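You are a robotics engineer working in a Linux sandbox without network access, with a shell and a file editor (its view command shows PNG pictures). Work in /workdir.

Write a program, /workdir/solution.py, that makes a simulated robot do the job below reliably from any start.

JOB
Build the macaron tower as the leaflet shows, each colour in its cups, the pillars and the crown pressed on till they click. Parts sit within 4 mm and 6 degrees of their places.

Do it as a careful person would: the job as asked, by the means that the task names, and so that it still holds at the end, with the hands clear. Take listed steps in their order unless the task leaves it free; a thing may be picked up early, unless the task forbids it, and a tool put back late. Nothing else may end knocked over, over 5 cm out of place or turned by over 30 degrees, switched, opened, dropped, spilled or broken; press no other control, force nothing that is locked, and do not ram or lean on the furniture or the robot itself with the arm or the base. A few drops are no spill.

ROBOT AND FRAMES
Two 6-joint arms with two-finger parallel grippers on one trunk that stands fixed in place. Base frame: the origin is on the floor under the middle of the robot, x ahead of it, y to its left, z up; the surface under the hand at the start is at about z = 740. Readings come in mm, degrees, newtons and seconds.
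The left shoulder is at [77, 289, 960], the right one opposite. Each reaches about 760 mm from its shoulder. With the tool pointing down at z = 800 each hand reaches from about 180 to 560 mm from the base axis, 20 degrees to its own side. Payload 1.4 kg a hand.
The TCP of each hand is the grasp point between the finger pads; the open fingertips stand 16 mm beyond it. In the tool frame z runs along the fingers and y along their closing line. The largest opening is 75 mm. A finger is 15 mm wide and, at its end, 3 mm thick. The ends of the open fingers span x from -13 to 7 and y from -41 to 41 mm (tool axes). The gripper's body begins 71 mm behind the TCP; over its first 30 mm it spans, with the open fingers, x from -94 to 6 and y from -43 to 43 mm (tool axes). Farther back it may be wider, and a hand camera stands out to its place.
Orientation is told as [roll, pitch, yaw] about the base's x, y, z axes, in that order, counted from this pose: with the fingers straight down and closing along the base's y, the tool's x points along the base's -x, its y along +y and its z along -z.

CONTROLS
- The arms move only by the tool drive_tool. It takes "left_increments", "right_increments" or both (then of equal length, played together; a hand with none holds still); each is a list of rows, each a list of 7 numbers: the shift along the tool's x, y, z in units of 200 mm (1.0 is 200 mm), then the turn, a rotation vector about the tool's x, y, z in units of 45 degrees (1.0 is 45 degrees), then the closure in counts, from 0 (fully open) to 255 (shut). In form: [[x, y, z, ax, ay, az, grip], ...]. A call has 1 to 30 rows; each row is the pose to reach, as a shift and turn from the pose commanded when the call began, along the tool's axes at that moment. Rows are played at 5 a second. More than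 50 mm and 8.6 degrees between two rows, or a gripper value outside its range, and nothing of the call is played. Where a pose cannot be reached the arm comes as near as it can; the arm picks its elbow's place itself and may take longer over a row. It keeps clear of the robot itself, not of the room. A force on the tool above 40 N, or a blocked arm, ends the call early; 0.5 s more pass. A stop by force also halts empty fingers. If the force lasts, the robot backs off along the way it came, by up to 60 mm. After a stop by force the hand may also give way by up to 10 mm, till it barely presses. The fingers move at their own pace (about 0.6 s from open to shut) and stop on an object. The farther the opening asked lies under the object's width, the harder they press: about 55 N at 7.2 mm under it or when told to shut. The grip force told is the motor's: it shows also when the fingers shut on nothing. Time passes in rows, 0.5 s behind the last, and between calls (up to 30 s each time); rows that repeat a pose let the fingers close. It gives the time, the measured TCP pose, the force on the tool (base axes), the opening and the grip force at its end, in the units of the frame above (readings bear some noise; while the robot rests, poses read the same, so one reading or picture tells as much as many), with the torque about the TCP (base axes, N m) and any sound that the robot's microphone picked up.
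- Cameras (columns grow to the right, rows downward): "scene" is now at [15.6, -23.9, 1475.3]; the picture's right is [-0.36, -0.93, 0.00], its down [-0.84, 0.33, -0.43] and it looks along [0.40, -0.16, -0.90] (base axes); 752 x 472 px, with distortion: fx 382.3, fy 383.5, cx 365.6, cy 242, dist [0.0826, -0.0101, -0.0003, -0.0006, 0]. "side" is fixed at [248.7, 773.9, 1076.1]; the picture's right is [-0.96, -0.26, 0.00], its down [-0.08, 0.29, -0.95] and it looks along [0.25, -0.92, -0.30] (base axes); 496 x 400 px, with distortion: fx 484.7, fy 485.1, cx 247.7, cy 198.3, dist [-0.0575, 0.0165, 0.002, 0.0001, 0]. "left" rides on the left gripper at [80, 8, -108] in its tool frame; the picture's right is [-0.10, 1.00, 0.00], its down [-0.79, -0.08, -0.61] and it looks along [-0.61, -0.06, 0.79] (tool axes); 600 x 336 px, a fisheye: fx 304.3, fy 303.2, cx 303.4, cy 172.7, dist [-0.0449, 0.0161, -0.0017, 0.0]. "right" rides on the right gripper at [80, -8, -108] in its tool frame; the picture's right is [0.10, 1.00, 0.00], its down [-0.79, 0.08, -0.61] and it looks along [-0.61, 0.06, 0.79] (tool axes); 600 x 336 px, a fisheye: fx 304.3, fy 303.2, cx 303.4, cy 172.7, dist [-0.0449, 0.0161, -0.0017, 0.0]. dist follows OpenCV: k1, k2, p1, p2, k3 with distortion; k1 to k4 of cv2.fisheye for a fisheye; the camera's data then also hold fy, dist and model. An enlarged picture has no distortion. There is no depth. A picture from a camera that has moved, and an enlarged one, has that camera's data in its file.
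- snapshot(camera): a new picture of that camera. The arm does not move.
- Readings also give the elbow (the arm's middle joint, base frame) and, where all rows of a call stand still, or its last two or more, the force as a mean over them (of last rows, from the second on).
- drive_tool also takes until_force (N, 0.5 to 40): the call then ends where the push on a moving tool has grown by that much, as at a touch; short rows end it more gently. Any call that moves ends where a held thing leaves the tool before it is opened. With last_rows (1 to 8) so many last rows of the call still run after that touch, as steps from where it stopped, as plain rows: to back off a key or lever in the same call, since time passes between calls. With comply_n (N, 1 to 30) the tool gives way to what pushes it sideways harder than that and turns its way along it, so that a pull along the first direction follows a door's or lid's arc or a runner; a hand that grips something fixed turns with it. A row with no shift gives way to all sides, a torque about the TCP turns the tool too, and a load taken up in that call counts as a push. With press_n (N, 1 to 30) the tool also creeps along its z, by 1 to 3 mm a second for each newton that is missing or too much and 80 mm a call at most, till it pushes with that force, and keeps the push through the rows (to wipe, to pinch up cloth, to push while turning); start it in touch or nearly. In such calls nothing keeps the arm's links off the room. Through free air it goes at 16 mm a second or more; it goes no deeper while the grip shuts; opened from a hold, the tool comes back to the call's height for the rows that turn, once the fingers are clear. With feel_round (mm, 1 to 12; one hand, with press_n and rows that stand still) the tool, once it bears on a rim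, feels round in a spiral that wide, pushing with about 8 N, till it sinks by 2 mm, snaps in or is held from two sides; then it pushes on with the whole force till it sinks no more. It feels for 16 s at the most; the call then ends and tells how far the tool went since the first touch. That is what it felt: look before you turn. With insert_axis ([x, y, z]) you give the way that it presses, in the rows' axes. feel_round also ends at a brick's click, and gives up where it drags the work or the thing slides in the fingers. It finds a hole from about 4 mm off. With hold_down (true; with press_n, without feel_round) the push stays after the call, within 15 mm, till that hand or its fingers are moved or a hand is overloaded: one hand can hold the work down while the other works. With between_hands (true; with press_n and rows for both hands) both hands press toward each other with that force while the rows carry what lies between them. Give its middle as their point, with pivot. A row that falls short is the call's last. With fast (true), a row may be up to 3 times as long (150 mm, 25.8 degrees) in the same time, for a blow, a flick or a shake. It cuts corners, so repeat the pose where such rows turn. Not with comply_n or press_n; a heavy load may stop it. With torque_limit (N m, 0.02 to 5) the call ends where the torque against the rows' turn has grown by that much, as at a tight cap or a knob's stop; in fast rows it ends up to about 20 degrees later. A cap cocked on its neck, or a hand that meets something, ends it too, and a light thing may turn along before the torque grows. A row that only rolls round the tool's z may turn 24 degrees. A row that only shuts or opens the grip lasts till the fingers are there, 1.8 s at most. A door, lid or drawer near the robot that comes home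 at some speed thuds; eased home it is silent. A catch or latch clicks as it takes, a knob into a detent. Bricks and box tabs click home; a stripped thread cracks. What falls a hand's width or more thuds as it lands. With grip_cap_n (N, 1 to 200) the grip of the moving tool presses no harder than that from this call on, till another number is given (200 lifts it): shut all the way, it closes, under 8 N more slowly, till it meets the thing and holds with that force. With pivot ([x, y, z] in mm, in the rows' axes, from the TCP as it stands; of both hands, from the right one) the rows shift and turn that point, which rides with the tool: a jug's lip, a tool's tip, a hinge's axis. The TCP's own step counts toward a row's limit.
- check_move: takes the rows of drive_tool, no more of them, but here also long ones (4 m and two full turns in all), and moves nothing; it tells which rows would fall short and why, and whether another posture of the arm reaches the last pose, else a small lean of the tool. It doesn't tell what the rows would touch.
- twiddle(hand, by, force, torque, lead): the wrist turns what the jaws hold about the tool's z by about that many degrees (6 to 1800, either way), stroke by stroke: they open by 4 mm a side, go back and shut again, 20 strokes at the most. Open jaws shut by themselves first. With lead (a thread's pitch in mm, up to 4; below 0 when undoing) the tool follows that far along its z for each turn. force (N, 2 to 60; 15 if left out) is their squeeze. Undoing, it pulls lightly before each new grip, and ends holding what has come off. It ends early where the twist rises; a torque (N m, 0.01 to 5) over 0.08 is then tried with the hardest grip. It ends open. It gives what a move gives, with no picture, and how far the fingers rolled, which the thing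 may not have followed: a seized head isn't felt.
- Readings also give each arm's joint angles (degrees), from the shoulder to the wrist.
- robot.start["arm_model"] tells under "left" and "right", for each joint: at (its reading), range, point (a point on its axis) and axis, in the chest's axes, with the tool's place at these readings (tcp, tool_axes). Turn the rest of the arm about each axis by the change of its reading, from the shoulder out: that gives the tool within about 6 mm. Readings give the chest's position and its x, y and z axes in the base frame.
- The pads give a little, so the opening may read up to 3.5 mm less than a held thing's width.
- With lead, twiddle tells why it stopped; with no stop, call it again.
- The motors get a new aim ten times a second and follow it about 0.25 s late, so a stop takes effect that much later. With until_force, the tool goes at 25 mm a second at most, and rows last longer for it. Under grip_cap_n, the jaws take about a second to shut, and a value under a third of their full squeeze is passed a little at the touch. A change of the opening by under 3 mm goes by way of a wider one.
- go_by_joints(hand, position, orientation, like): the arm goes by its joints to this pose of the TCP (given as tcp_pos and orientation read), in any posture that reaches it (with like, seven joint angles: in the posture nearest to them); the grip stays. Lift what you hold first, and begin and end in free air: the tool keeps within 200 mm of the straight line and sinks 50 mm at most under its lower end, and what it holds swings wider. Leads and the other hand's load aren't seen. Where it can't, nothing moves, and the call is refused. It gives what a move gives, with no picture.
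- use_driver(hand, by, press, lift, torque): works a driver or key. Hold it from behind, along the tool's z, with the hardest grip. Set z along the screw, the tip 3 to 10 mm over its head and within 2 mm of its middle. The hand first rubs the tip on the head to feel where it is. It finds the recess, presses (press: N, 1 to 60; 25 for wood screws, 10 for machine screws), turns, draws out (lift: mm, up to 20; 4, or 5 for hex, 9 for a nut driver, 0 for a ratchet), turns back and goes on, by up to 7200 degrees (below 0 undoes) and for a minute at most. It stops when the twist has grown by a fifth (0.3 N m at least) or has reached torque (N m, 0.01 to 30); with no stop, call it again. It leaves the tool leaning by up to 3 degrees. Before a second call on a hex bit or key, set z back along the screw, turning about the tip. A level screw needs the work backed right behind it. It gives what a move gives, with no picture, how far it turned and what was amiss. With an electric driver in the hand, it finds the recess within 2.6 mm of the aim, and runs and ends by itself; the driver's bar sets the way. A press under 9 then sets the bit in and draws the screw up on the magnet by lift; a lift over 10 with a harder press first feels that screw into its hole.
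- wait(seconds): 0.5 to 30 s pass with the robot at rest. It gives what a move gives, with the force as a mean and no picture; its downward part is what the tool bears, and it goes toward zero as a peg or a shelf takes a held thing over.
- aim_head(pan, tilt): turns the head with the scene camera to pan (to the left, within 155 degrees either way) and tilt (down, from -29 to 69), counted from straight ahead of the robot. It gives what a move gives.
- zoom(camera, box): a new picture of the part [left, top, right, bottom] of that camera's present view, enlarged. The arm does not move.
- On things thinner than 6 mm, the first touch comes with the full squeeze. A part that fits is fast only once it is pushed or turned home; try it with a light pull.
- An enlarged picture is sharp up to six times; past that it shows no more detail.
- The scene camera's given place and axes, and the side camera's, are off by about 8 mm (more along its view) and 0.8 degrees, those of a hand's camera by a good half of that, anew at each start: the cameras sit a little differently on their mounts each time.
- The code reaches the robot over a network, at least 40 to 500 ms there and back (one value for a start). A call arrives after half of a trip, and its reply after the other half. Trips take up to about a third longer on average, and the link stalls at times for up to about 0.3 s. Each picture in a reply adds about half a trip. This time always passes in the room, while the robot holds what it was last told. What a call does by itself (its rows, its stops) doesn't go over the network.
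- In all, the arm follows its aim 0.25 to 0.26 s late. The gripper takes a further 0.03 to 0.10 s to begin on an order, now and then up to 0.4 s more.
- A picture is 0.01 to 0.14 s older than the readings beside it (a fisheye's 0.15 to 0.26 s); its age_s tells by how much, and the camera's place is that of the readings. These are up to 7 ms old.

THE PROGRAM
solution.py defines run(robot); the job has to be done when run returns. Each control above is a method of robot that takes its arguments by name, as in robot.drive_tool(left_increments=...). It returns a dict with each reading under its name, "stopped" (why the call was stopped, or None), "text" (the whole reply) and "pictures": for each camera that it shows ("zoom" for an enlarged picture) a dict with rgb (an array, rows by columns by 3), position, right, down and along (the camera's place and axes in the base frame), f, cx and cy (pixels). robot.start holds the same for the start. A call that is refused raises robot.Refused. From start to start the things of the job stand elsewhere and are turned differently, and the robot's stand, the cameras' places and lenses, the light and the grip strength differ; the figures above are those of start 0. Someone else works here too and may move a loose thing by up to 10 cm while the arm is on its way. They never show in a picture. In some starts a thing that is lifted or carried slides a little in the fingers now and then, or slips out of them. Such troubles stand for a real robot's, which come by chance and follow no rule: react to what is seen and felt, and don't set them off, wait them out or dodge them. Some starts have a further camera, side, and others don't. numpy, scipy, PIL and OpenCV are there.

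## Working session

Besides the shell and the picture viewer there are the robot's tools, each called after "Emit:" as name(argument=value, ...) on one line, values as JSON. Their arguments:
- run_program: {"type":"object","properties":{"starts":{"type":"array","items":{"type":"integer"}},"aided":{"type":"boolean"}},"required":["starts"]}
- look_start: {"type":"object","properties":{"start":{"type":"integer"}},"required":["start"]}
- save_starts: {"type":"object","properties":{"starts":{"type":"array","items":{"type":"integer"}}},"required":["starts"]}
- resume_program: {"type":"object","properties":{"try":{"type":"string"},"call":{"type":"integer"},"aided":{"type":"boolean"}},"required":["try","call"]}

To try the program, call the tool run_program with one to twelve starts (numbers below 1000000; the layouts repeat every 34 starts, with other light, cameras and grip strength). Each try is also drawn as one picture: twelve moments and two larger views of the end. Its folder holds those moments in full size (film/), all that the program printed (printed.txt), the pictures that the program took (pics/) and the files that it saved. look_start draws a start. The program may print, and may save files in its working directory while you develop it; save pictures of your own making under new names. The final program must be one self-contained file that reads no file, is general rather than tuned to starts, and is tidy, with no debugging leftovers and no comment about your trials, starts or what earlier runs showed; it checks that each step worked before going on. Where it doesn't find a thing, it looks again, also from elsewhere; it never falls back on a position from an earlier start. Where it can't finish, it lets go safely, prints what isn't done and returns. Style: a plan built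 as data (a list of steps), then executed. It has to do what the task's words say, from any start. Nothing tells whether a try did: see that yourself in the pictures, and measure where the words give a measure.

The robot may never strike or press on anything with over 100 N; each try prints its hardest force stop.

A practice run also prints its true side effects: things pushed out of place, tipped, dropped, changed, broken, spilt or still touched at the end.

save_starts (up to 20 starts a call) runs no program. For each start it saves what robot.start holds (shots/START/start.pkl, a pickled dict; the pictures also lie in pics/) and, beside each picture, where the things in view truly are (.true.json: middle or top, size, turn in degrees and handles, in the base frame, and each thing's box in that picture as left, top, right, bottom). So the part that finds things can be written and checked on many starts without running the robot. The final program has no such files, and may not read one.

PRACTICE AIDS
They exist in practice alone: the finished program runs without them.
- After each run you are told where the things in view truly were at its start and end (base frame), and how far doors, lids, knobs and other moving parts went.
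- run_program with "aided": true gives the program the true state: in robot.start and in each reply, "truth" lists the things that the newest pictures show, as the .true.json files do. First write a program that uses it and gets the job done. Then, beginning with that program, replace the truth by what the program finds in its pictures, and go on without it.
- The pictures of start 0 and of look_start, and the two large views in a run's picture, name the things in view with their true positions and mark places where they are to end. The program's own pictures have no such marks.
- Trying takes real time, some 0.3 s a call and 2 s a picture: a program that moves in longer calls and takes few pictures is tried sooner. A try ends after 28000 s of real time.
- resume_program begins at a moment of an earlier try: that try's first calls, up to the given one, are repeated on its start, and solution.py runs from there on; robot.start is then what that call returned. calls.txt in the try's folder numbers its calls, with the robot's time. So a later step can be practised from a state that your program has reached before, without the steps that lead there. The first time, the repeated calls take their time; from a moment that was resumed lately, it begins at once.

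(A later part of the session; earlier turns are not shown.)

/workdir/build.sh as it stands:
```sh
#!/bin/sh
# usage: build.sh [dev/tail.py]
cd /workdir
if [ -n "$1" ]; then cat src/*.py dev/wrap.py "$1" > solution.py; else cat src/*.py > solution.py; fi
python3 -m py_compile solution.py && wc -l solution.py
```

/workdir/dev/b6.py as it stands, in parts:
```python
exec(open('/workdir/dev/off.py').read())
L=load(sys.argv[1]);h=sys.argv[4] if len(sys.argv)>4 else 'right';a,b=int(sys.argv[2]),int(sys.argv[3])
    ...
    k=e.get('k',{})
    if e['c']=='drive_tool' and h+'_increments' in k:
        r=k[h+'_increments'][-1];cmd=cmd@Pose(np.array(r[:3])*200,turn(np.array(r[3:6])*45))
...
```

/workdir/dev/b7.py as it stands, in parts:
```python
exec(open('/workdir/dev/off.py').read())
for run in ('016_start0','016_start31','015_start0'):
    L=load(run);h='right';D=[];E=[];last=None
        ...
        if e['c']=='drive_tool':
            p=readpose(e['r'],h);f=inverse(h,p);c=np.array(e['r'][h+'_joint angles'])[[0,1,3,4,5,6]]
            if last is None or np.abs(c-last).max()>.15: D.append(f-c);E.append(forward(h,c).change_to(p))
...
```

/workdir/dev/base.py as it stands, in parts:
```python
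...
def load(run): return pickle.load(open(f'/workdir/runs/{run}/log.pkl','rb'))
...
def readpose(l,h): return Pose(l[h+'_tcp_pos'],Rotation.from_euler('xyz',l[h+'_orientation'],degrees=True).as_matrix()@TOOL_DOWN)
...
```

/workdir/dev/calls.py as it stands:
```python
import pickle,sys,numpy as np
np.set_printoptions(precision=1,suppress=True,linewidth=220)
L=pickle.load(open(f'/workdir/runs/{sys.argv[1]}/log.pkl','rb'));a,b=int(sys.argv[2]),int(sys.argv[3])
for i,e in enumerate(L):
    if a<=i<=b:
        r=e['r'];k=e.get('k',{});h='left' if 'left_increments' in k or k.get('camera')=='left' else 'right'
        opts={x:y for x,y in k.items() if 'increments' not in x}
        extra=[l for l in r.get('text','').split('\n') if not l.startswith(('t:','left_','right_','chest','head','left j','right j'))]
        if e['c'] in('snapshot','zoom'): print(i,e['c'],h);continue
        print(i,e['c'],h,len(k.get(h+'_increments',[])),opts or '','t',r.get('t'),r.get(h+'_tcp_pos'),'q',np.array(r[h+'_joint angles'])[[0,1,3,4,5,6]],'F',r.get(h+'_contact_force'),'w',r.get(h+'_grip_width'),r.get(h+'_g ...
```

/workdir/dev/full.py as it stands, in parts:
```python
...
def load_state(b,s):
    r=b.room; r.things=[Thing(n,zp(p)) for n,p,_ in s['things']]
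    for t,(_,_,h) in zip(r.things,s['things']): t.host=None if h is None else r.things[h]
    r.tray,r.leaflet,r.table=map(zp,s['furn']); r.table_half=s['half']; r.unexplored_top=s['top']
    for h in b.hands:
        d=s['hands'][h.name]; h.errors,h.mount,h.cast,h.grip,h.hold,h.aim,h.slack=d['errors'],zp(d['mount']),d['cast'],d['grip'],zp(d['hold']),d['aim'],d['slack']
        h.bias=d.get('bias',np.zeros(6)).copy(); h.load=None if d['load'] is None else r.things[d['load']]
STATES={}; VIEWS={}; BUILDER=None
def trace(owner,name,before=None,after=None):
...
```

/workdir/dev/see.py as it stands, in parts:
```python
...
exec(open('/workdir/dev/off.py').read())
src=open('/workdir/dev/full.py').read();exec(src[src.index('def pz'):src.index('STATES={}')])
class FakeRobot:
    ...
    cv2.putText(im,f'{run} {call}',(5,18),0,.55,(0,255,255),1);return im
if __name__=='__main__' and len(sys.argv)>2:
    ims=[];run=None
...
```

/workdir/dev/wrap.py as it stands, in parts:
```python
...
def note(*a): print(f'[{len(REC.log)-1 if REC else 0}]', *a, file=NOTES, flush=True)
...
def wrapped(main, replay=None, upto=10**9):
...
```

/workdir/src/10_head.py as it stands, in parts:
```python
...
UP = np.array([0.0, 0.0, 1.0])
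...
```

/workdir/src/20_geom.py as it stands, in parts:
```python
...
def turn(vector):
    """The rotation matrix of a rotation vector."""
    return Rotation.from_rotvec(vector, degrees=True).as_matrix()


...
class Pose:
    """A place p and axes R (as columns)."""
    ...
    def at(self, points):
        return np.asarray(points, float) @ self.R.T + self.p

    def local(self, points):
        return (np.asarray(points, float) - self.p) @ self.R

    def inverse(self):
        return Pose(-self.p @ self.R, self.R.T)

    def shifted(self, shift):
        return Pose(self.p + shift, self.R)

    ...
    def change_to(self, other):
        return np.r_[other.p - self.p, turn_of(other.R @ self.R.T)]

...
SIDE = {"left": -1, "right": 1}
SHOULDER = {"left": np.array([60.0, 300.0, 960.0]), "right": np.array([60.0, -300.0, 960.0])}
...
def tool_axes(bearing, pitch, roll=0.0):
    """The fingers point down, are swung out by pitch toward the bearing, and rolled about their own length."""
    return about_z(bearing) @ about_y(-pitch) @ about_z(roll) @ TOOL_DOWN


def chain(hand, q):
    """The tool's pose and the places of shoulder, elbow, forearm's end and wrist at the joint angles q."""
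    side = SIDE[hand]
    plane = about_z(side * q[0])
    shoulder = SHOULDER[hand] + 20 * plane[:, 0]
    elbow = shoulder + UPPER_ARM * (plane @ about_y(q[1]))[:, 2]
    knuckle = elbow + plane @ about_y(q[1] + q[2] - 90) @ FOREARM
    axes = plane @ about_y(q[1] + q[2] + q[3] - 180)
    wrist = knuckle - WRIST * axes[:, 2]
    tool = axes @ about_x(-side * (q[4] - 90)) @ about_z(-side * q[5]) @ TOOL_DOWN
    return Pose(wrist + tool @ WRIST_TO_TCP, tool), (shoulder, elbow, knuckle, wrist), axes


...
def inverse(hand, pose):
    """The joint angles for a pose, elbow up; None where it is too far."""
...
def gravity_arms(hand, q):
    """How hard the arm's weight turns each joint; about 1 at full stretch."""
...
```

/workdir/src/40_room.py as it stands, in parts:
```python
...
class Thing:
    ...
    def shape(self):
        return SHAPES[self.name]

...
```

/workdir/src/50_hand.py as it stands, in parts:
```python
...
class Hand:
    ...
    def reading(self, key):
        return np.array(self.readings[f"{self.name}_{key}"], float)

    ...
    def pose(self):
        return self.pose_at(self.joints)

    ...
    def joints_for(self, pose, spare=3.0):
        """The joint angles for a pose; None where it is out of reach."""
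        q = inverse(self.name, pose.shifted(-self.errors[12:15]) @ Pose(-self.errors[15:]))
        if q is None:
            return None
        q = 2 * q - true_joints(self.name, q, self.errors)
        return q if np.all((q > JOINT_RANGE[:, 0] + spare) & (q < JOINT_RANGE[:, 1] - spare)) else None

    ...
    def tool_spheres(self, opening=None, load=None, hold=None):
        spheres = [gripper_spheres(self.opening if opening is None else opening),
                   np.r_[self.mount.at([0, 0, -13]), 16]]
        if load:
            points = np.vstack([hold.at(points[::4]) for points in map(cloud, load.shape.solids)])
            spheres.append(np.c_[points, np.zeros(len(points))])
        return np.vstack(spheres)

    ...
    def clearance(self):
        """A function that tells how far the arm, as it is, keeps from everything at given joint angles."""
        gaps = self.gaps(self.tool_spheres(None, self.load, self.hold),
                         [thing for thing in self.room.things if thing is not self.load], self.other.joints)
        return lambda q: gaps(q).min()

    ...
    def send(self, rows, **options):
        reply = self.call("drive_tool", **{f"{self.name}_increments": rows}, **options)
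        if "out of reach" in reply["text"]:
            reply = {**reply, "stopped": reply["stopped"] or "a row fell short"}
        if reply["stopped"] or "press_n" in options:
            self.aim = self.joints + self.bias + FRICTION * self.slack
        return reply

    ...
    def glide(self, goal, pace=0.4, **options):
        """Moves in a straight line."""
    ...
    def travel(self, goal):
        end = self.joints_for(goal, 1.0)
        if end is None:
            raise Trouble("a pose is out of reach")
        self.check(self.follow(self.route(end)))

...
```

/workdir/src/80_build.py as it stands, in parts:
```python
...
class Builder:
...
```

```bash
cd /workdir && cat > dev/e8.py <<'EOF'
src=open('/workdir/dev/full.py').read();exec(src[src.index('def pz'):src.index('STATES={}')])
np.set_printoptions(precision=2, suppress=True, linewidth=200)
def main(robot):
    b=Builder(robot); load_state(b,pickle.load(open('/workdir/runs/017_start0/states.pkl','rb'))[46])
    h=b.hands[1]
    def show(tag,goal,n=3):
        for i in range(n):
            c=h.reading('joint angles')[[0,1,3,4,5,6]]
            note(tag if i==0 else '    ', 'lag',h.aim-c,'err',goal.change_to(h.pose)[:3], 'q' if i==0 else '',c.round(0) if i==0 else '')
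            if i<n-1: h.send([[0,0,0,0,0,0,h.grip]]*2)
    for r in (560,630,665,690,705):
        goal=Pose(SHOULDER['left']*[1,1,0]+[r,0,880],tool_axes(0,50))
        if h.joints_for(goal,1) is None: note('no',r);continue
        h.travel(goal);show('go  ',goal)
        for dz in (-36,-9,5,-5,45):
            goal=goal.shifted(dz*UP)
            if h.joints_for(goal,1.5) is None: note('no',r,dz);continue
            h.glide(goal,0.4 if abs(dz)>10 else .2,touching=True);show('%4d'%dz,goal)
run=wrapped(main)
EOF
./build.sh dev/e8.py
```

```text
1669 solution.py
```

Emit:
resume_program(try="017_start0", call=46)

```text
start 0: the program ran to its end; ended at 158 s after 54 calls; force stops 0; side effects: none; picture: runs/018_start0/film.png
truly, at the start (base frame, mm): tower base middle [411.0, -205.0, 762.0], turned -93.0 degrees; large tier middle [350.0, -520.0, 751.0], turned -10.0 degrees; small tier middle [588.0, -599.0, 751.0], turned 65.0 degrees; pink display macaron middle [358.0, 138.0, 757.0], turned -20.0 degrees; yellow display macaron middle [569.0, 234.0, 753.0], turned 107.0 degrees; pink display macaron middle [660.0, 197.0, 753.0], turned 171.0 degrees; yellow display macaron middle [402.0, 30.0, 757.0], turned -178.0 degrees; pink display macaron middle [438.0, -53.0, 753.0], turned 47.0 degrees; yellow display macaron middle [687.0, 12.0, 753.0], turned -34.0 degrees; green display macaron middle [424.0, 90.0, 757.0], turned -164.0 degrees; brown display macaron middle [354.0, 276.0, 753.0], turned 60.0 degrees; green display macaron middle [675.0, 103.0, 753.0], turned -19.0 degrees; brown display macaron middle [264.0, -95.0, 753.0], turned 61.0 degrees; purple display macaron middle [271.0, 276.0, 753.0], turned 70.0 degrees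; purple display macaron middle [534.0, 23.0, 757.0], turned 132.0 degrees; purple display macaron middle [536.0, 118.0, 757.0], turned 45.0 degrees
truly, at the end (base frame, mm): tower base middle [411.0, -205.0, 762.0], turned -93.0 degrees; large tier middle [350.0, -520.0, 751.0], turned -10.0 degrees; small tier middle [588.0, -599.0, 751.0], turned 65.0 degrees; pink display macaron middle [358.0, 138.0, 757.0], turned -20.0 degrees; yellow display macaron middle [569.0, 234.0, 753.0], turned 107.0 degrees; pink display macaron middle [660.0, 197.0, 753.0], turned 171.0 degrees; yellow display macaron middle [402.0, 30.0, 757.0], turned -178.0 degrees; pink display macaron middle [438.0, -53.0, 753.0], turned 47.0 degrees; yellow display macaron middle [687.0, 12.0, 753.0], turned -34.0 degrees; green display macaron middle [424.0, 90.0, 757.0], turned -164.0 degrees; brown display macaron middle [354.0, 276.0, 753.0], turned 60.0 degrees; green display macaron middle [675.0, 103.0, 753.0], turned -19.0 degrees; brown display macaron middle [264.0, -95.0, 753.0], turned 61.0 degrees; purple display macaron middle [271.0, 276.0, 753.0], turned 70.0 degrees; purple display macaron middle [534.0, 23.0, 757.0], turned 132.0 degrees; purple display macaron middle [536.0, 118.0, 757.0], turned 45.0 degrees
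calls 55 wall 77 in robot 76
```

```bash
cd /workdir && cat runs/018_start0/notes.txt | tr -s ' '
```

```text
[1] go lag [ 0.12 0.74 -0.39 -0.75 -0.07 0.39] err [-2.28 -0.17 -3.16] q [ 2. 36. 92. -2. 90. 1.]
[2] lag [ 0.12 0.64 -0.39 -0.55 -0.07 0.39] err [-1.55 -0.45 -2.61] 
[3] lag [ 0.12 0.64 -0.39 -0.55 -0.07 0.39] err [-1.55 -0.45 -2.61] 
[4] -36 lag [ 0.22 0.8 0.11 -0.26 0.18 0.34] err [-0.18 -0.02 -0.13] q [ 2. 40. 94. -9. 90. 1.]
[5] lag [ 0.22 0.8 0.11 -0.36 0.18 0.34] err [-0.3 -0.02 -0.51] 
[6] lag [ 0.22 0.8 0.11 -0.36 0.18 0.34] err [-0.3 -0.02 -0.61] 
[7] -9 lag [ 0.22 0.77 0. -0.32 0.18 0.34] err [-0.98 -0.23 -1.4 ] q [ 2. 41. 95. -10. 90. 1.]
[8] lag [ 0.22 0.77 0. -0.32 0.18 0.34] err [-1.08 -0.23 -1.49] 
[9] lag [ 0.22 0.77 0. -0.32 0.18 0.34] err [-1.08 -0.23 -1.59] 
[10] 5 lag [ 0.22 -0.85 -0.8 0.48 0.18 0.24] err [-1.78 -0.24 -4.85] q [ 2. 41. 95. -10. 90. 1.]
[11] lag [ 0.22 -0.85 -0.8 0.48 0.18 0.24] err [-1.68 -0.24 -4.75] 
[12] lag [ 0.22 -0.85 -0.8 0.48 0.18 0.24] err [-1.68 -0.24 -4.55] 
[13] -5 lag [ 0.22 0.67 -0.3 -0.42 0.18 0.24] err [ 1.6 -0.36 0.84] q [ 2. 41. 94. -10. 90. 1.]
[14] lag [ 0.22 0.67 -0.3 -0.42 0.18 0.24] err [ 1.61 -0.46 0.84] 
[15] lag [ 0.22 0.67 -0.3 -0.42 0.18 0.24] err [ 1.72 -0.46 0.92] 
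[16] 45 lag [ 0.12 -1.03 -0.42 0.27 0.18 0.24] err [-0.48 -0.33 -4.96] q [ 2. 37. 92. -2. 90. 1.]
[17] lag [ 0.12 -1.03 -0.42 0.27 0.18 0.24] err [-0.38 -0.33 -4.76] 
[18] lag [ 0.12 -1.03 -0.42 0.27 0.18 0.24] err [-0.36 -0.33 -4.58] 
[19] go lag [ 0.12 0.49 0.22 -0.28 0.08 0.24] err [ 0.7 -1.47 -0.32] q [ 2. 52. 63. 11. 90. 1.]
[20] lag [ 0.12 0.49 0.22 -0.28 0.08 0.24] err [ 0.71 -1.47 -0.22] 
[21] lag [ 0.12 0.49 0.22 -0.28 0.08 0.24] err [ 0.71 -1.47 -0.22] 
[22] -36 lag [-0.08 1.03 0.31 -0.65 0.08 0.04] err [-0.24 1.06 2.58] q [ 2. 54. 67. 4. 90. 1.]
[23] lag [-0.08 1.03 0.31 -0.65 0.08 0.04] err [-0.34 1.06 2.39] 
[24] lag [-0.08 1.03 0.31 -0.65 0.08 0.04] err [-0.36 1.06 2.3 ] 
[25] -9 lag [ 0.06 0.95 0.01 -0.26 -0.02 0.01] err [-0.63 -1.07 0.16] q [ 2. 55. 68. 2. 90. 1.]
[26] lag [ 0.06 0.85 0.01 -0.26 -0.02 0.01] err [-0.64 -1.07 0.06] 
[27] lag [ 0.06 0.85 0.01 -0.26 -0.02 0.01] err [-0.74 -1.07 -0.04] 
[28] 5 lag [-0.08 -0.73 -0.95 0.66 -0.52 0.41] err [-1.83 0.85 -4.85] q [ 2. 55. 68. 3. 90. 1.]
[29] lag [-0.08 -0.73 -0.95 0.66 -0.52 0.41] err [-1.73 1.15 -4.56] 
[30] lag [-0.08 -0.73 -0.95 0.56 -0.52 0.41] err [-1.63 1.15 -4.46] 
[31] -5 lag [ 0.06 0.95 -0.63 0.24 -0.32 0.01] err [ 0.89 -1.94 1.7 ] q [ 2. 55. 68. 2. 90. 1.]
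[32] lag [ 0.06 0.95 -0.63 0.24 -0.32 0.01] err [ 0.89 -1.94 1.8 ] 
[33] lag [ 0.06 0.95 -0.63 0.24 -0.32 0.01] err [ 1. -1.94 1.69] 
[34] 45 lag [-0.08 -0.85 -0.85 0.68 0.14 -0.19] err [-1.24 0.93 -5.79] q [ 2. 52. 64. 10. 90. 1.]
[35] lag [-0.08 -0.85 -0.85 0.68 0.14 -0.19] err [-1.13 0.94 -5.6 ] 
[36] lag [-0.08 -0.85 -0.85 0.68 0.14 -0.19] err [-1.12 0.94 -5.41] 
[37] go lag [-0.28 1.93 0.1 -3.65 -0.86 -0.79] err [-9.53 1.22 5.88] q [ 2. 62. 41. 24. 91. 2.]
[38] lag [-0.28 1.83 0.1 -3.65 -0.86 -0.79] err [-9.53 1.22 5.98] 
[39] lag [-0.28 1.83 0.1 -3.65 -0.86 -0.79] err [-9.53 1.22 5.98] 
[40] -36 lag [-0.4 5.37 1.7 -7.96 -2.37 -1.27] err [-4.39 1.55 36.89] q [ 2. 62. 45. 19. 92. 2.]
[41] lag [-0.4 5.37 1.7 -7.96 -2.37 -1.27] err [-4.39 1.55 36.89] 
[42] lag [-0.4 5.37 1.7 -7.96 -2.37 -1.27] err [-4.39 1.55 36.89] 
[43] -9 lag [-0.5 6.29 1.46 -8.34 -2.67 -1.07] err [-4.56 1.95 43.89] q [ 2. 61. 46. 18. 92. 2.]
[44] lag [-0.5 6.29 1.46 -8.34 -2.67 -1.07] err [-4.56 1.95 43.89] 
[45] lag [-0.5 6.29 1.46 -8.34 -2.67 -1.07] err [-4.56 1.95 43.89] 
[46] 5 lag [-0.5 5.54 1.16 -8.13 -2.87 -0.87] err [-4.37 2.17 39.02] q [ 2. 62. 45. 18. 92. 1.]
[47] lag [-0.5 5.54 1.16 -8.13 -2.87 -0.87] err [-4.37 2.17 39.02] 
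[48] lag [-0.5 5.54 1.16 -8.13 -2.87 -0.87] err [-4.37 2.17 39.02] 
[49] -5 lag [-0.6 5.99 1.76 -8.54 -2.97 -0.87] err [-4.29 1.78 42.81] q [ 2. 62. 46. 18. 92. 1.]
[50] lag [-0.6 5.99 1.76 -8.54 -2.97 -0.87] err [-4.29 1.78 42.81] 
[51] lag [-0.6 5.99 1.76 -8.54 -2.97 -0.87] err [-4.29 1.78 42.81] 
[52] 45 lag [-0.6 2.89 -0.88 -4.81 -2.97 -0.97] err [-7.83 1.9 2.2 ] q [ 2. 62. 42. 23. 92. 1.]
[53] lag [-0.6 2.89 -0.88 -4.81 -2.97 -0.97] err [-7.83 1.9 2.2 ] 
[54] lag [-0.6 2.89 -0.88 -4.81 -2.97 -0.97] err [-7.83 1.9 2.2 ] 
[54] no 690
[54] no 705
```

```bash
cd /workdir && python3 dev/calls.py 018_start0 34 54 | cut -c1-330 | sed -n '1p;4p;7p;10p;13p;19p'; cat dev/reach.py; cat dev/kin0.py
```

```text
34 drive_tool left 7  t 130.0 [703.7, 281.6, 891.2] q [ 1.5 52.1 64.1  9.5 89.7  1. ] F [-1.0, -0.5, -0.8] w 74.9 0.0
37 drive_tool left 5  t 133.8 [729.7, 281.3, 903.8] q [ 1.7 62.4 40.6 24.5 90.7  1.6] F [-14.9, -0.7, 1.7] w 74.8 0.1
40 drive_tool left 7  t 137.9 [734.8, 281.5, 899.4] q [ 1.8 61.6 44.8 18.9 91.5  1.7] F [-24.5, -1.2, 14.0] w 74.9 0.2
43 drive_tool left 10  t 142.7 [734.7, 281.9, 897.4] q [ 1.9 61.3 45.9 17.8 91.8  1.5] F [-23.1, -0.9, 15.3] w 74.5 0.1
46 drive_tool left 9  t 147.3 [734.9, 282.1, 897.5] q [ 1.9 61.7 45.1 18.4 92.   1.3] F [-21.6, -1.5, 14.1] w 74.9 0.0
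52 drive_tool left 5  t 155.8 [731.5, 281.9, 900.2] q [ 2.  62.5 41.6 23.  92.1  1.4] F [-17.7, -2.1, 3.0] w 75.0 0.1
import json,glob,pickle,numpy as np
L=np.array([60,300]);R=np.array([60,-300])
allm=[]
for s in range(34):
    T={}
    for f in glob.glob(f'shots/{s}/pics/*.true.json'):
        for t in json.load(open(f))['things']:
            T[(t['name'],tuple(t['centre']))]=t
    d={}
    m=[]
    for (n,c),t in T.items():
        c=np.array(c[:2])
        if 'macaron' in n: m.append((min(np.linalg.norm(c-L),np.linalg.norm(c-R)),np.linalg.norm(c-R)))
        else: d[n]=(int(np.linalg.norm(c-R)),int(np.linalg.norm(c-L)))
    m=np.array(m)
    print(s,'base',d['tower base'],'large',d['large tier'][0],'small',d['small tier'][0],'far macs',sorted([int(x) for x in m[:,0] if x>520]),'right<=600:',int((m[:,1]<600).sum()))
import pickle,numpy as np
from scipy.spatial.transform import Rotation as Rot
def fk(m,q):
    R=np.eye(3);t=np.zeros(3);pts=[];axs=[]
    for i in [0,1,3,4,5,6]:
        a=np.array(m['axis'][i]);a/=np.linalg.norm(a);p=np.array(m['point'][i])
        pts.append(R@p+t);axs.append(R@a)
        Ri=Rot.from_rotvec(a*np.radians(q[i]-m['at'][i])).as_matrix()
        t=t+R@(p-Ri@p);R=R@Ri
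    return np.array(pts),np.array(axs),R@np.array(m['tcp'])+t,R@np.array(m['tool_axes']).T
np.set_printoptions(precision=3,suppress=True)
for side in ('left','right'):
    A=[]
    for s in range(34):
        st=pickle.load(open(f'shots/{s}/start.pkl','rb'))
        m=st['arm_model'][side]
        p,a,t,R=fk(m,[0,0,0,90,90,90,0])
        A.append(np.vstack([p,a,t,R]))
    print(side);print(np.mean(A,0));print(np.std(A,0).max(), m['range'])
for s in range(34):
    st=pickle.load(open(f'shots/{s}/start.pkl','rb'))
    o=[]
    for side in ('left','right'):
        c=st['pictures'][side];R=Rot.from_euler('xyz',st[side+'_orientation'],degrees=True).as_matrix()@np.diag([-1,1,-1])
        o+=[R.T@(c['position']-st[side+'_tcp_pos']),R.T@c['along'],R.T@c['right'],c['cx'],c['cy'],c['dist']]
    if s<3: print(o)
```

View /workdir/runs/018_start0/film.png

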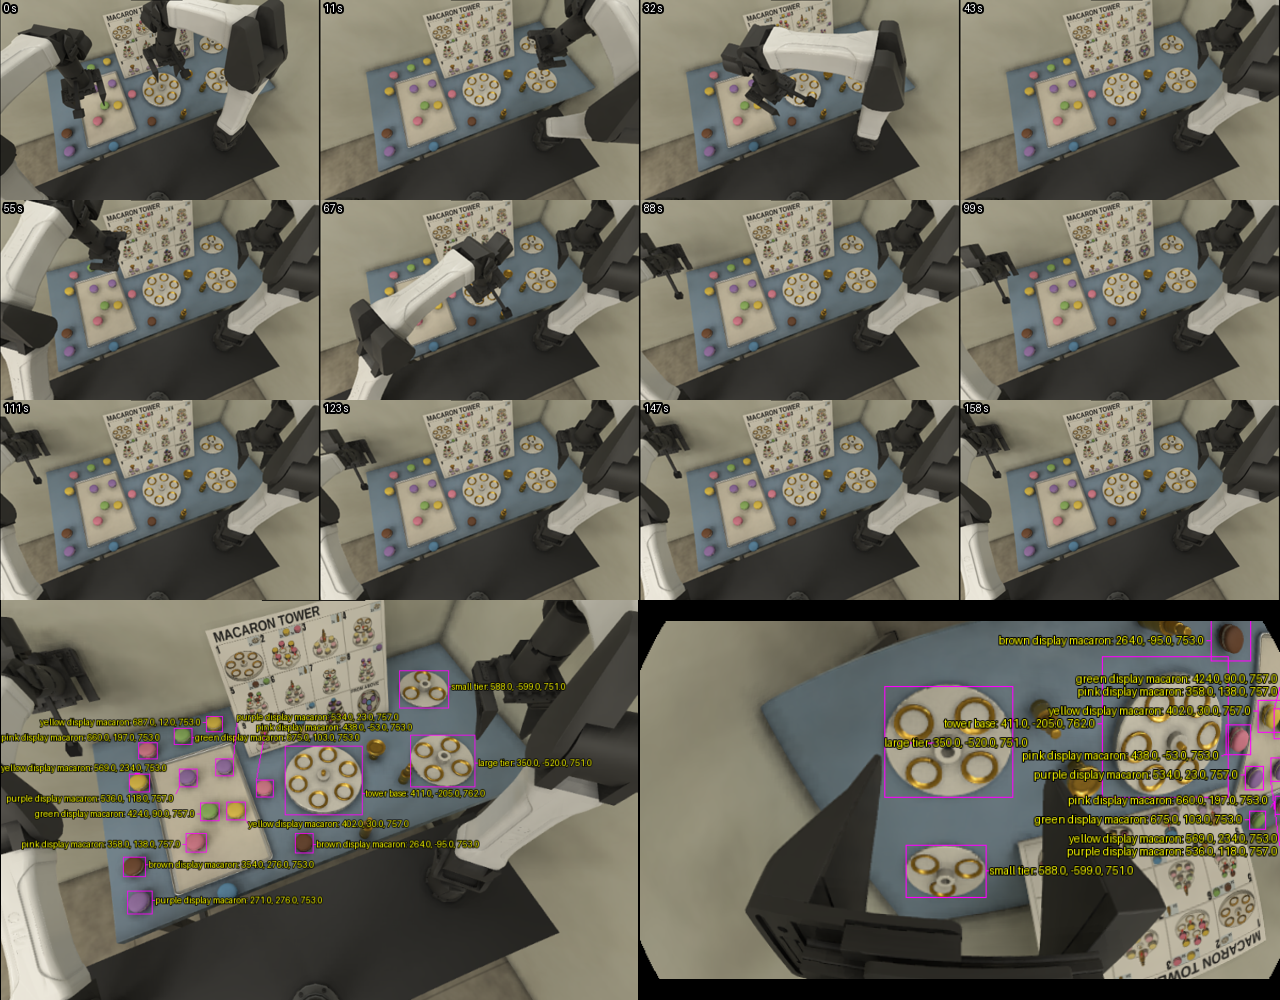

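```bash
cd /workdir && cat > dev/b8.py <<'EOF'
exec(open('/workdir/dev/off.py').read())
def data(run,h,upto=10**9):
    L=load(run);cmd=readpose(L[0]['r'],h);qm0=np.array(L[0]['r'][h+'_joint angles'])[[0,1,3,4,5,6]];out=[]
    for i,e in enumerate(L[:upto]):
        k=e.get('k',{})
        if e['c']=='drive_tool' and h+'_increments' in k:
            if e['r'].get('stopped') or 'press_n' in k or 'reach' in e['r']['text']: break
            rows=k[h+'_increments'];Q=[inverse(h,cmd)]+[inverse(h,cmd@Pose(np.array(r[:3])*200,turn(np.array(r[3:6])*45))) for r in rows]
            r=rows[-1];cmd=cmd@Pose(np.array(r[:3])*200,turn(np.array(r[3:6])*45))
            qm=np.array(e['r'][h+'_joint angles'])[[0,1,3,4,5,6]]
            if any(q is None for q in Q): continue
            Q=np.array(Q);run_=np.zeros(6)
            for j in range(6):   # length of the last monotone stretch
                d=np.diff(Q[:,j])[::-1];d=d[np.abs(d)>.004]
                if len(d):
                    n=np.argmax(np.r_[np.sign(d)!=np.sign(d[0]),True]);run_[j]=d[:n].sum()
            if np.linalg.norm(e['r'][h+'_contact_force'])<9 and len(rows)<30: out.append((Q[-1]-qm,run_,qm-qm0,gravity_arms(h,qm),qm,len(rows)))
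            qm0=qm
    return out
if __name__=='__main__':
  for run in ('015_start0','016_start0','016_start31','017_start0','017_start31','017_start14'):
    for h in SIDE:
        D=data(run,h)
        if len(D)<25: continue
        s=''
        for j in range(6):
            d=[(x[0][j],np.sign(x[1][j]),x[3][j]) for x in D if abs(x[1][j])>1.0 and abs(x[2][j])>.5]
            lag,sg,g=np.array(d).T
            A=np.c_[np.ones(len(g)),g,sg,sg*abs(g)] if 0<j<5 else np.c_[np.ones(len(g)),sg]
            x=np.linalg.lstsq(A,lag,rcond=None)[0];s+=f' J{j+1}{x}~{np.std(lag-A@x):.2f}'
        print(run,h,len(D),s.replace('  ',' '))
EOF
python3 dev/b8.py
```

```text
015_start0 right 30  J1[0.05 0.2 ]~0.13 J2[ 0.13 -0.31 0.28 0.72]~0.14 J3[-0.25 0.15 0.93 -0.64]~0.23 J4[0.09 0.85 0.26 1.19]~0.16 J5[0.05 0.72 0.25 0.91]~0.15 J6[0.06 0.27]~0.13Traceback (most recent call last):
  File "/workdir/dev/b8.py", line 28, in <module>
    lag,sg,g=np.array(d).T
    ^^^^^^^^
ValueError: not enough values to unpack (expected 3, got 0)
```

```bash
cd /workdir && sed -i "s/            lag,sg,g=np.array(d).T/            if len(d)<8: continue\n            lag,sg,g=np.array(d).T/" dev/b8.py && python3 dev/b8.py
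```

```text
015_start0 right 30  J1[0.05 0.2 ]~0.13 J2[ 0.13 -0.31 0.28 0.72]~0.14 J3[-0.25 0.15 0.93 -0.64]~0.23 J4[0.09 0.85 0.26 1.19]~0.16 J5[0.05 0.72 0.25 0.91]~0.15 J6[0.06 0.27]~0.13
016_start0 right 30 
016_start31 right 30 
017_start0 left 40  J1[-0.01 0.19]~0.08 J2[-0.01 0.03 0.18 0.8 ]~0.20 J3[ 0.67 -1.08 0.11 0.52]~0.37 J4[0.06 0.02 0.22 0.34]~0.37 J5[-0.09 0.02 0.21 0.63]~0.15 J6[-0.05 0.3 ]~0.17
017_start0 right 60  J1[0.06 0.24]~0.13 J2[ 0.05 -0.03 0.13 0.87]~0.29 J3[ 0.21 -0.48 -0.27 0.85]~0.25 J4[0.05 0.3 0.28 0.35]~0.15 J5[0.08 0.28 0.3 0.43]~0.15 J6[0.1 0.22]~0.17
017_start31 left 39  J1[0.03 0.2 ]~0.14 J2[-0.12 -0.07 -0.16 1.41]~0.18 J3[-1.69 1.87 -0.58 1.09]~0.35 J4[ 0.08 -0.33 0.23 0.01]~0.24 J5[-0.01 0.08 0.27 0.11]~0.15 J6[0.  0.18]~0.21
017_start31 right 80  J1[-0.02 0.12]~0.19 J2[-0.14 0.11 0.22 0.66]~0.22 J3[-0.06 -0.06 0.44 -0.16]~0.31 J4[0.08 0.09 0.3 0.03]~0.25 J5[0.01 0.35 0.11 0.69]~0.13 J6[-0.01 0.28]~0.18
017_start14 left 28  J1[-0.04 0.18]~0.07 J2[-0.06 -0.01 0.1  0.97]~0.23 J3[ 0.59 -1.03 -0.52 1.24]~0.35 J4[0.03 0.47 0.36 0.36]~0.23 J5[-0.04 0.78 0.26 1.02]~0.09 J6[-0.05 0.25]~0.11
017_start14 right 40  J1[-0.  0.26]~0.15 J2[ 0.05 -0.28 0.33 0.56]~0.17 J3[-0.15 0.13 -0.11 0.62]~0.20 J4[0.02 0.97 0.21 1.58]~0.16 J5[-0.07 -0.9  0.22 -0.33]~0.06 J6[0.04 0.28]~0.23
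```

```bash
cd /workdir && cat > dev/b9.py <<'EOF'
__name__='x';exec(open('/workdir/dev/b8.py').read())
D=[]
for run in ('015_start0','015_start31','017_start0','017_start31','017_start14'):
    for h in SIDE: D+=data(run,h)
for nm,sel in (('short',lambda x:x[5]<=8),('long',lambda x:x[5]>8)):
  for j in range(6):
    d=[(x[0][j],np.sign(x[1][j]),x[3][j]) for x in D if abs(x[1][j])>.9 and abs(x[2][j])>.4 and sel(x)]
    lag,sg,g=np.array(d).T
    A=np.c_[np.ones(len(g)),sg,sg*abs(g)] if 0<j<5 else np.c_[np.ones(len(g)),sg]
    x=least_squares(lambda x:A@x-lag,np.zeros(A.shape[1]),loss='soft_l1',f_scale=.15).x;r=lag-A@x
    print(nm,f'J{j+1}',len(g),x,'sd %.2f mad %.2f'%(r.std(),1.48*np.median(abs(r))),'g',np.percentile(g,[5,50,95]))
EOF
python3 dev/b9.py
```

```text
Traceback (most recent call last):
  File "/workdir/dev/b9.py", line 1, in <module>
    __name__='x';exec(open('/workdir/dev/b8.py').read())
                 ~~~~^^^^^^^^^^^^^^^^^^^^^^^^^^^^^^^^^^^
  File "<string>", line 1, in <module>
  File "<string>", line 1, in <module>
  File "<string>", line 1, in <module>
  File "<string>", line 2, in <module>
  File "<string>", line 562, in <module>
AttributeError: 'NoneType' object has no attribute '__dict__'. Did you mean: '__dir__'?
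```

```bash
cd /workdir && sed -i "1s/.*/exec(open('\/workdir\/dev\/b8.py').read().split('if __name__')[0])/" dev/b9.py && python3 dev/b9.py
```

```text
short J1 43 [0.04 0.23] sd 0.14 mad 0.13 g [0. 0. 0.]
short J2 140 [-0.08  0.18  0.87] sd 0.22 mad 0.20 g [0.23 0.65 0.91]
short J3 125 [-0.1   0.17  0.29] sd 0.35 mad 0.28 g [0.57 0.8  0.9 ]
short J4 146 [0.06 0.31 0.16] sd 0.27 mad 0.21 g [-0.06  0.04  0.53]
short J5 38 [-0.01  0.29  0.27] sd 0.16 mad 0.13 g [-0.4  -0.03  0.34]
short J6 44 [0.07 0.25] sd 0.19 mad 0.20 g [0. 0. 0.]
long J1 142 [-0.02  0.19] sd 0.14 mad 0.11 g [0. 0. 0.]
long J2 148 [-0.08  0.06  0.92] sd 0.23 mad 0.17 g [0.2  0.48 0.89]
long J3 142 [-0.12  0.31  0.13] sd 0.31 mad 0.22 g [0.67 0.82 0.92]
long J4 145 [0.05 0.24 0.17] sd 0.23 mad 0.17 g [-0.1   0.05  0.55]
long J5 87 [-0.04  0.18  0.45] sd 0.13 mad 0.12 g [-0.22 -0.01  0.35]
long J6 134 [-0.03  0.24] sd 0.20 mad 0.19 g [0. 0. 0.]
```

```bash
cd /workdir && cat > dev/b10.py <<'EOF'
sys_argv=None
exec(open('/workdir/dev/see.py').read().split("if __name__")[0])
s=pickle.load(open('/workdir/runs/017_start0/states.pkl','rb'))[46];L=load('018_start0')
b=Builder(FakeRobot(dict(s['readings'])));load_state(b,s);h=b.hands[1]
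print(b.room.table.p,b.room.table.yaw,b.room.table_half)
for i in (34,37,40,43,52):
    h.readings.update(L[i]['r']);sp=h.tool_spheres();P=b.room.table.local(h.pose.at(sp[:,:3]));print(i,(P[:,0]+sp[:,3]).max()-b.room.table_half[0],h.clearance()(h.joints))
print([ (t.name,(b.room.table.local(t.pose.p)[0]-b.room.table_half[0]).round()) for t in b.room.things if t.pose.p[0]>560])
EOF
python3 dev/b10.py
```

```text
[ 454.93 -192.17  740.  ] 1.5074357986450195 [285.3  545.06]
34 -12.488304647605446 27.488304647605446
37 16.872629755584114 -1.872629755584228
40 17.537440476742347 -2.5374404767422334
43 17.02700404469374 -2.0270040446936264
52 17.64582065349566 -2.6458206534956616
[('small tier', np.float64(-156.0)), ('pink', np.float64(-87.0)), ('green', np.float64(-71.0)), ('yellow', np.float64(-58.0))]
```

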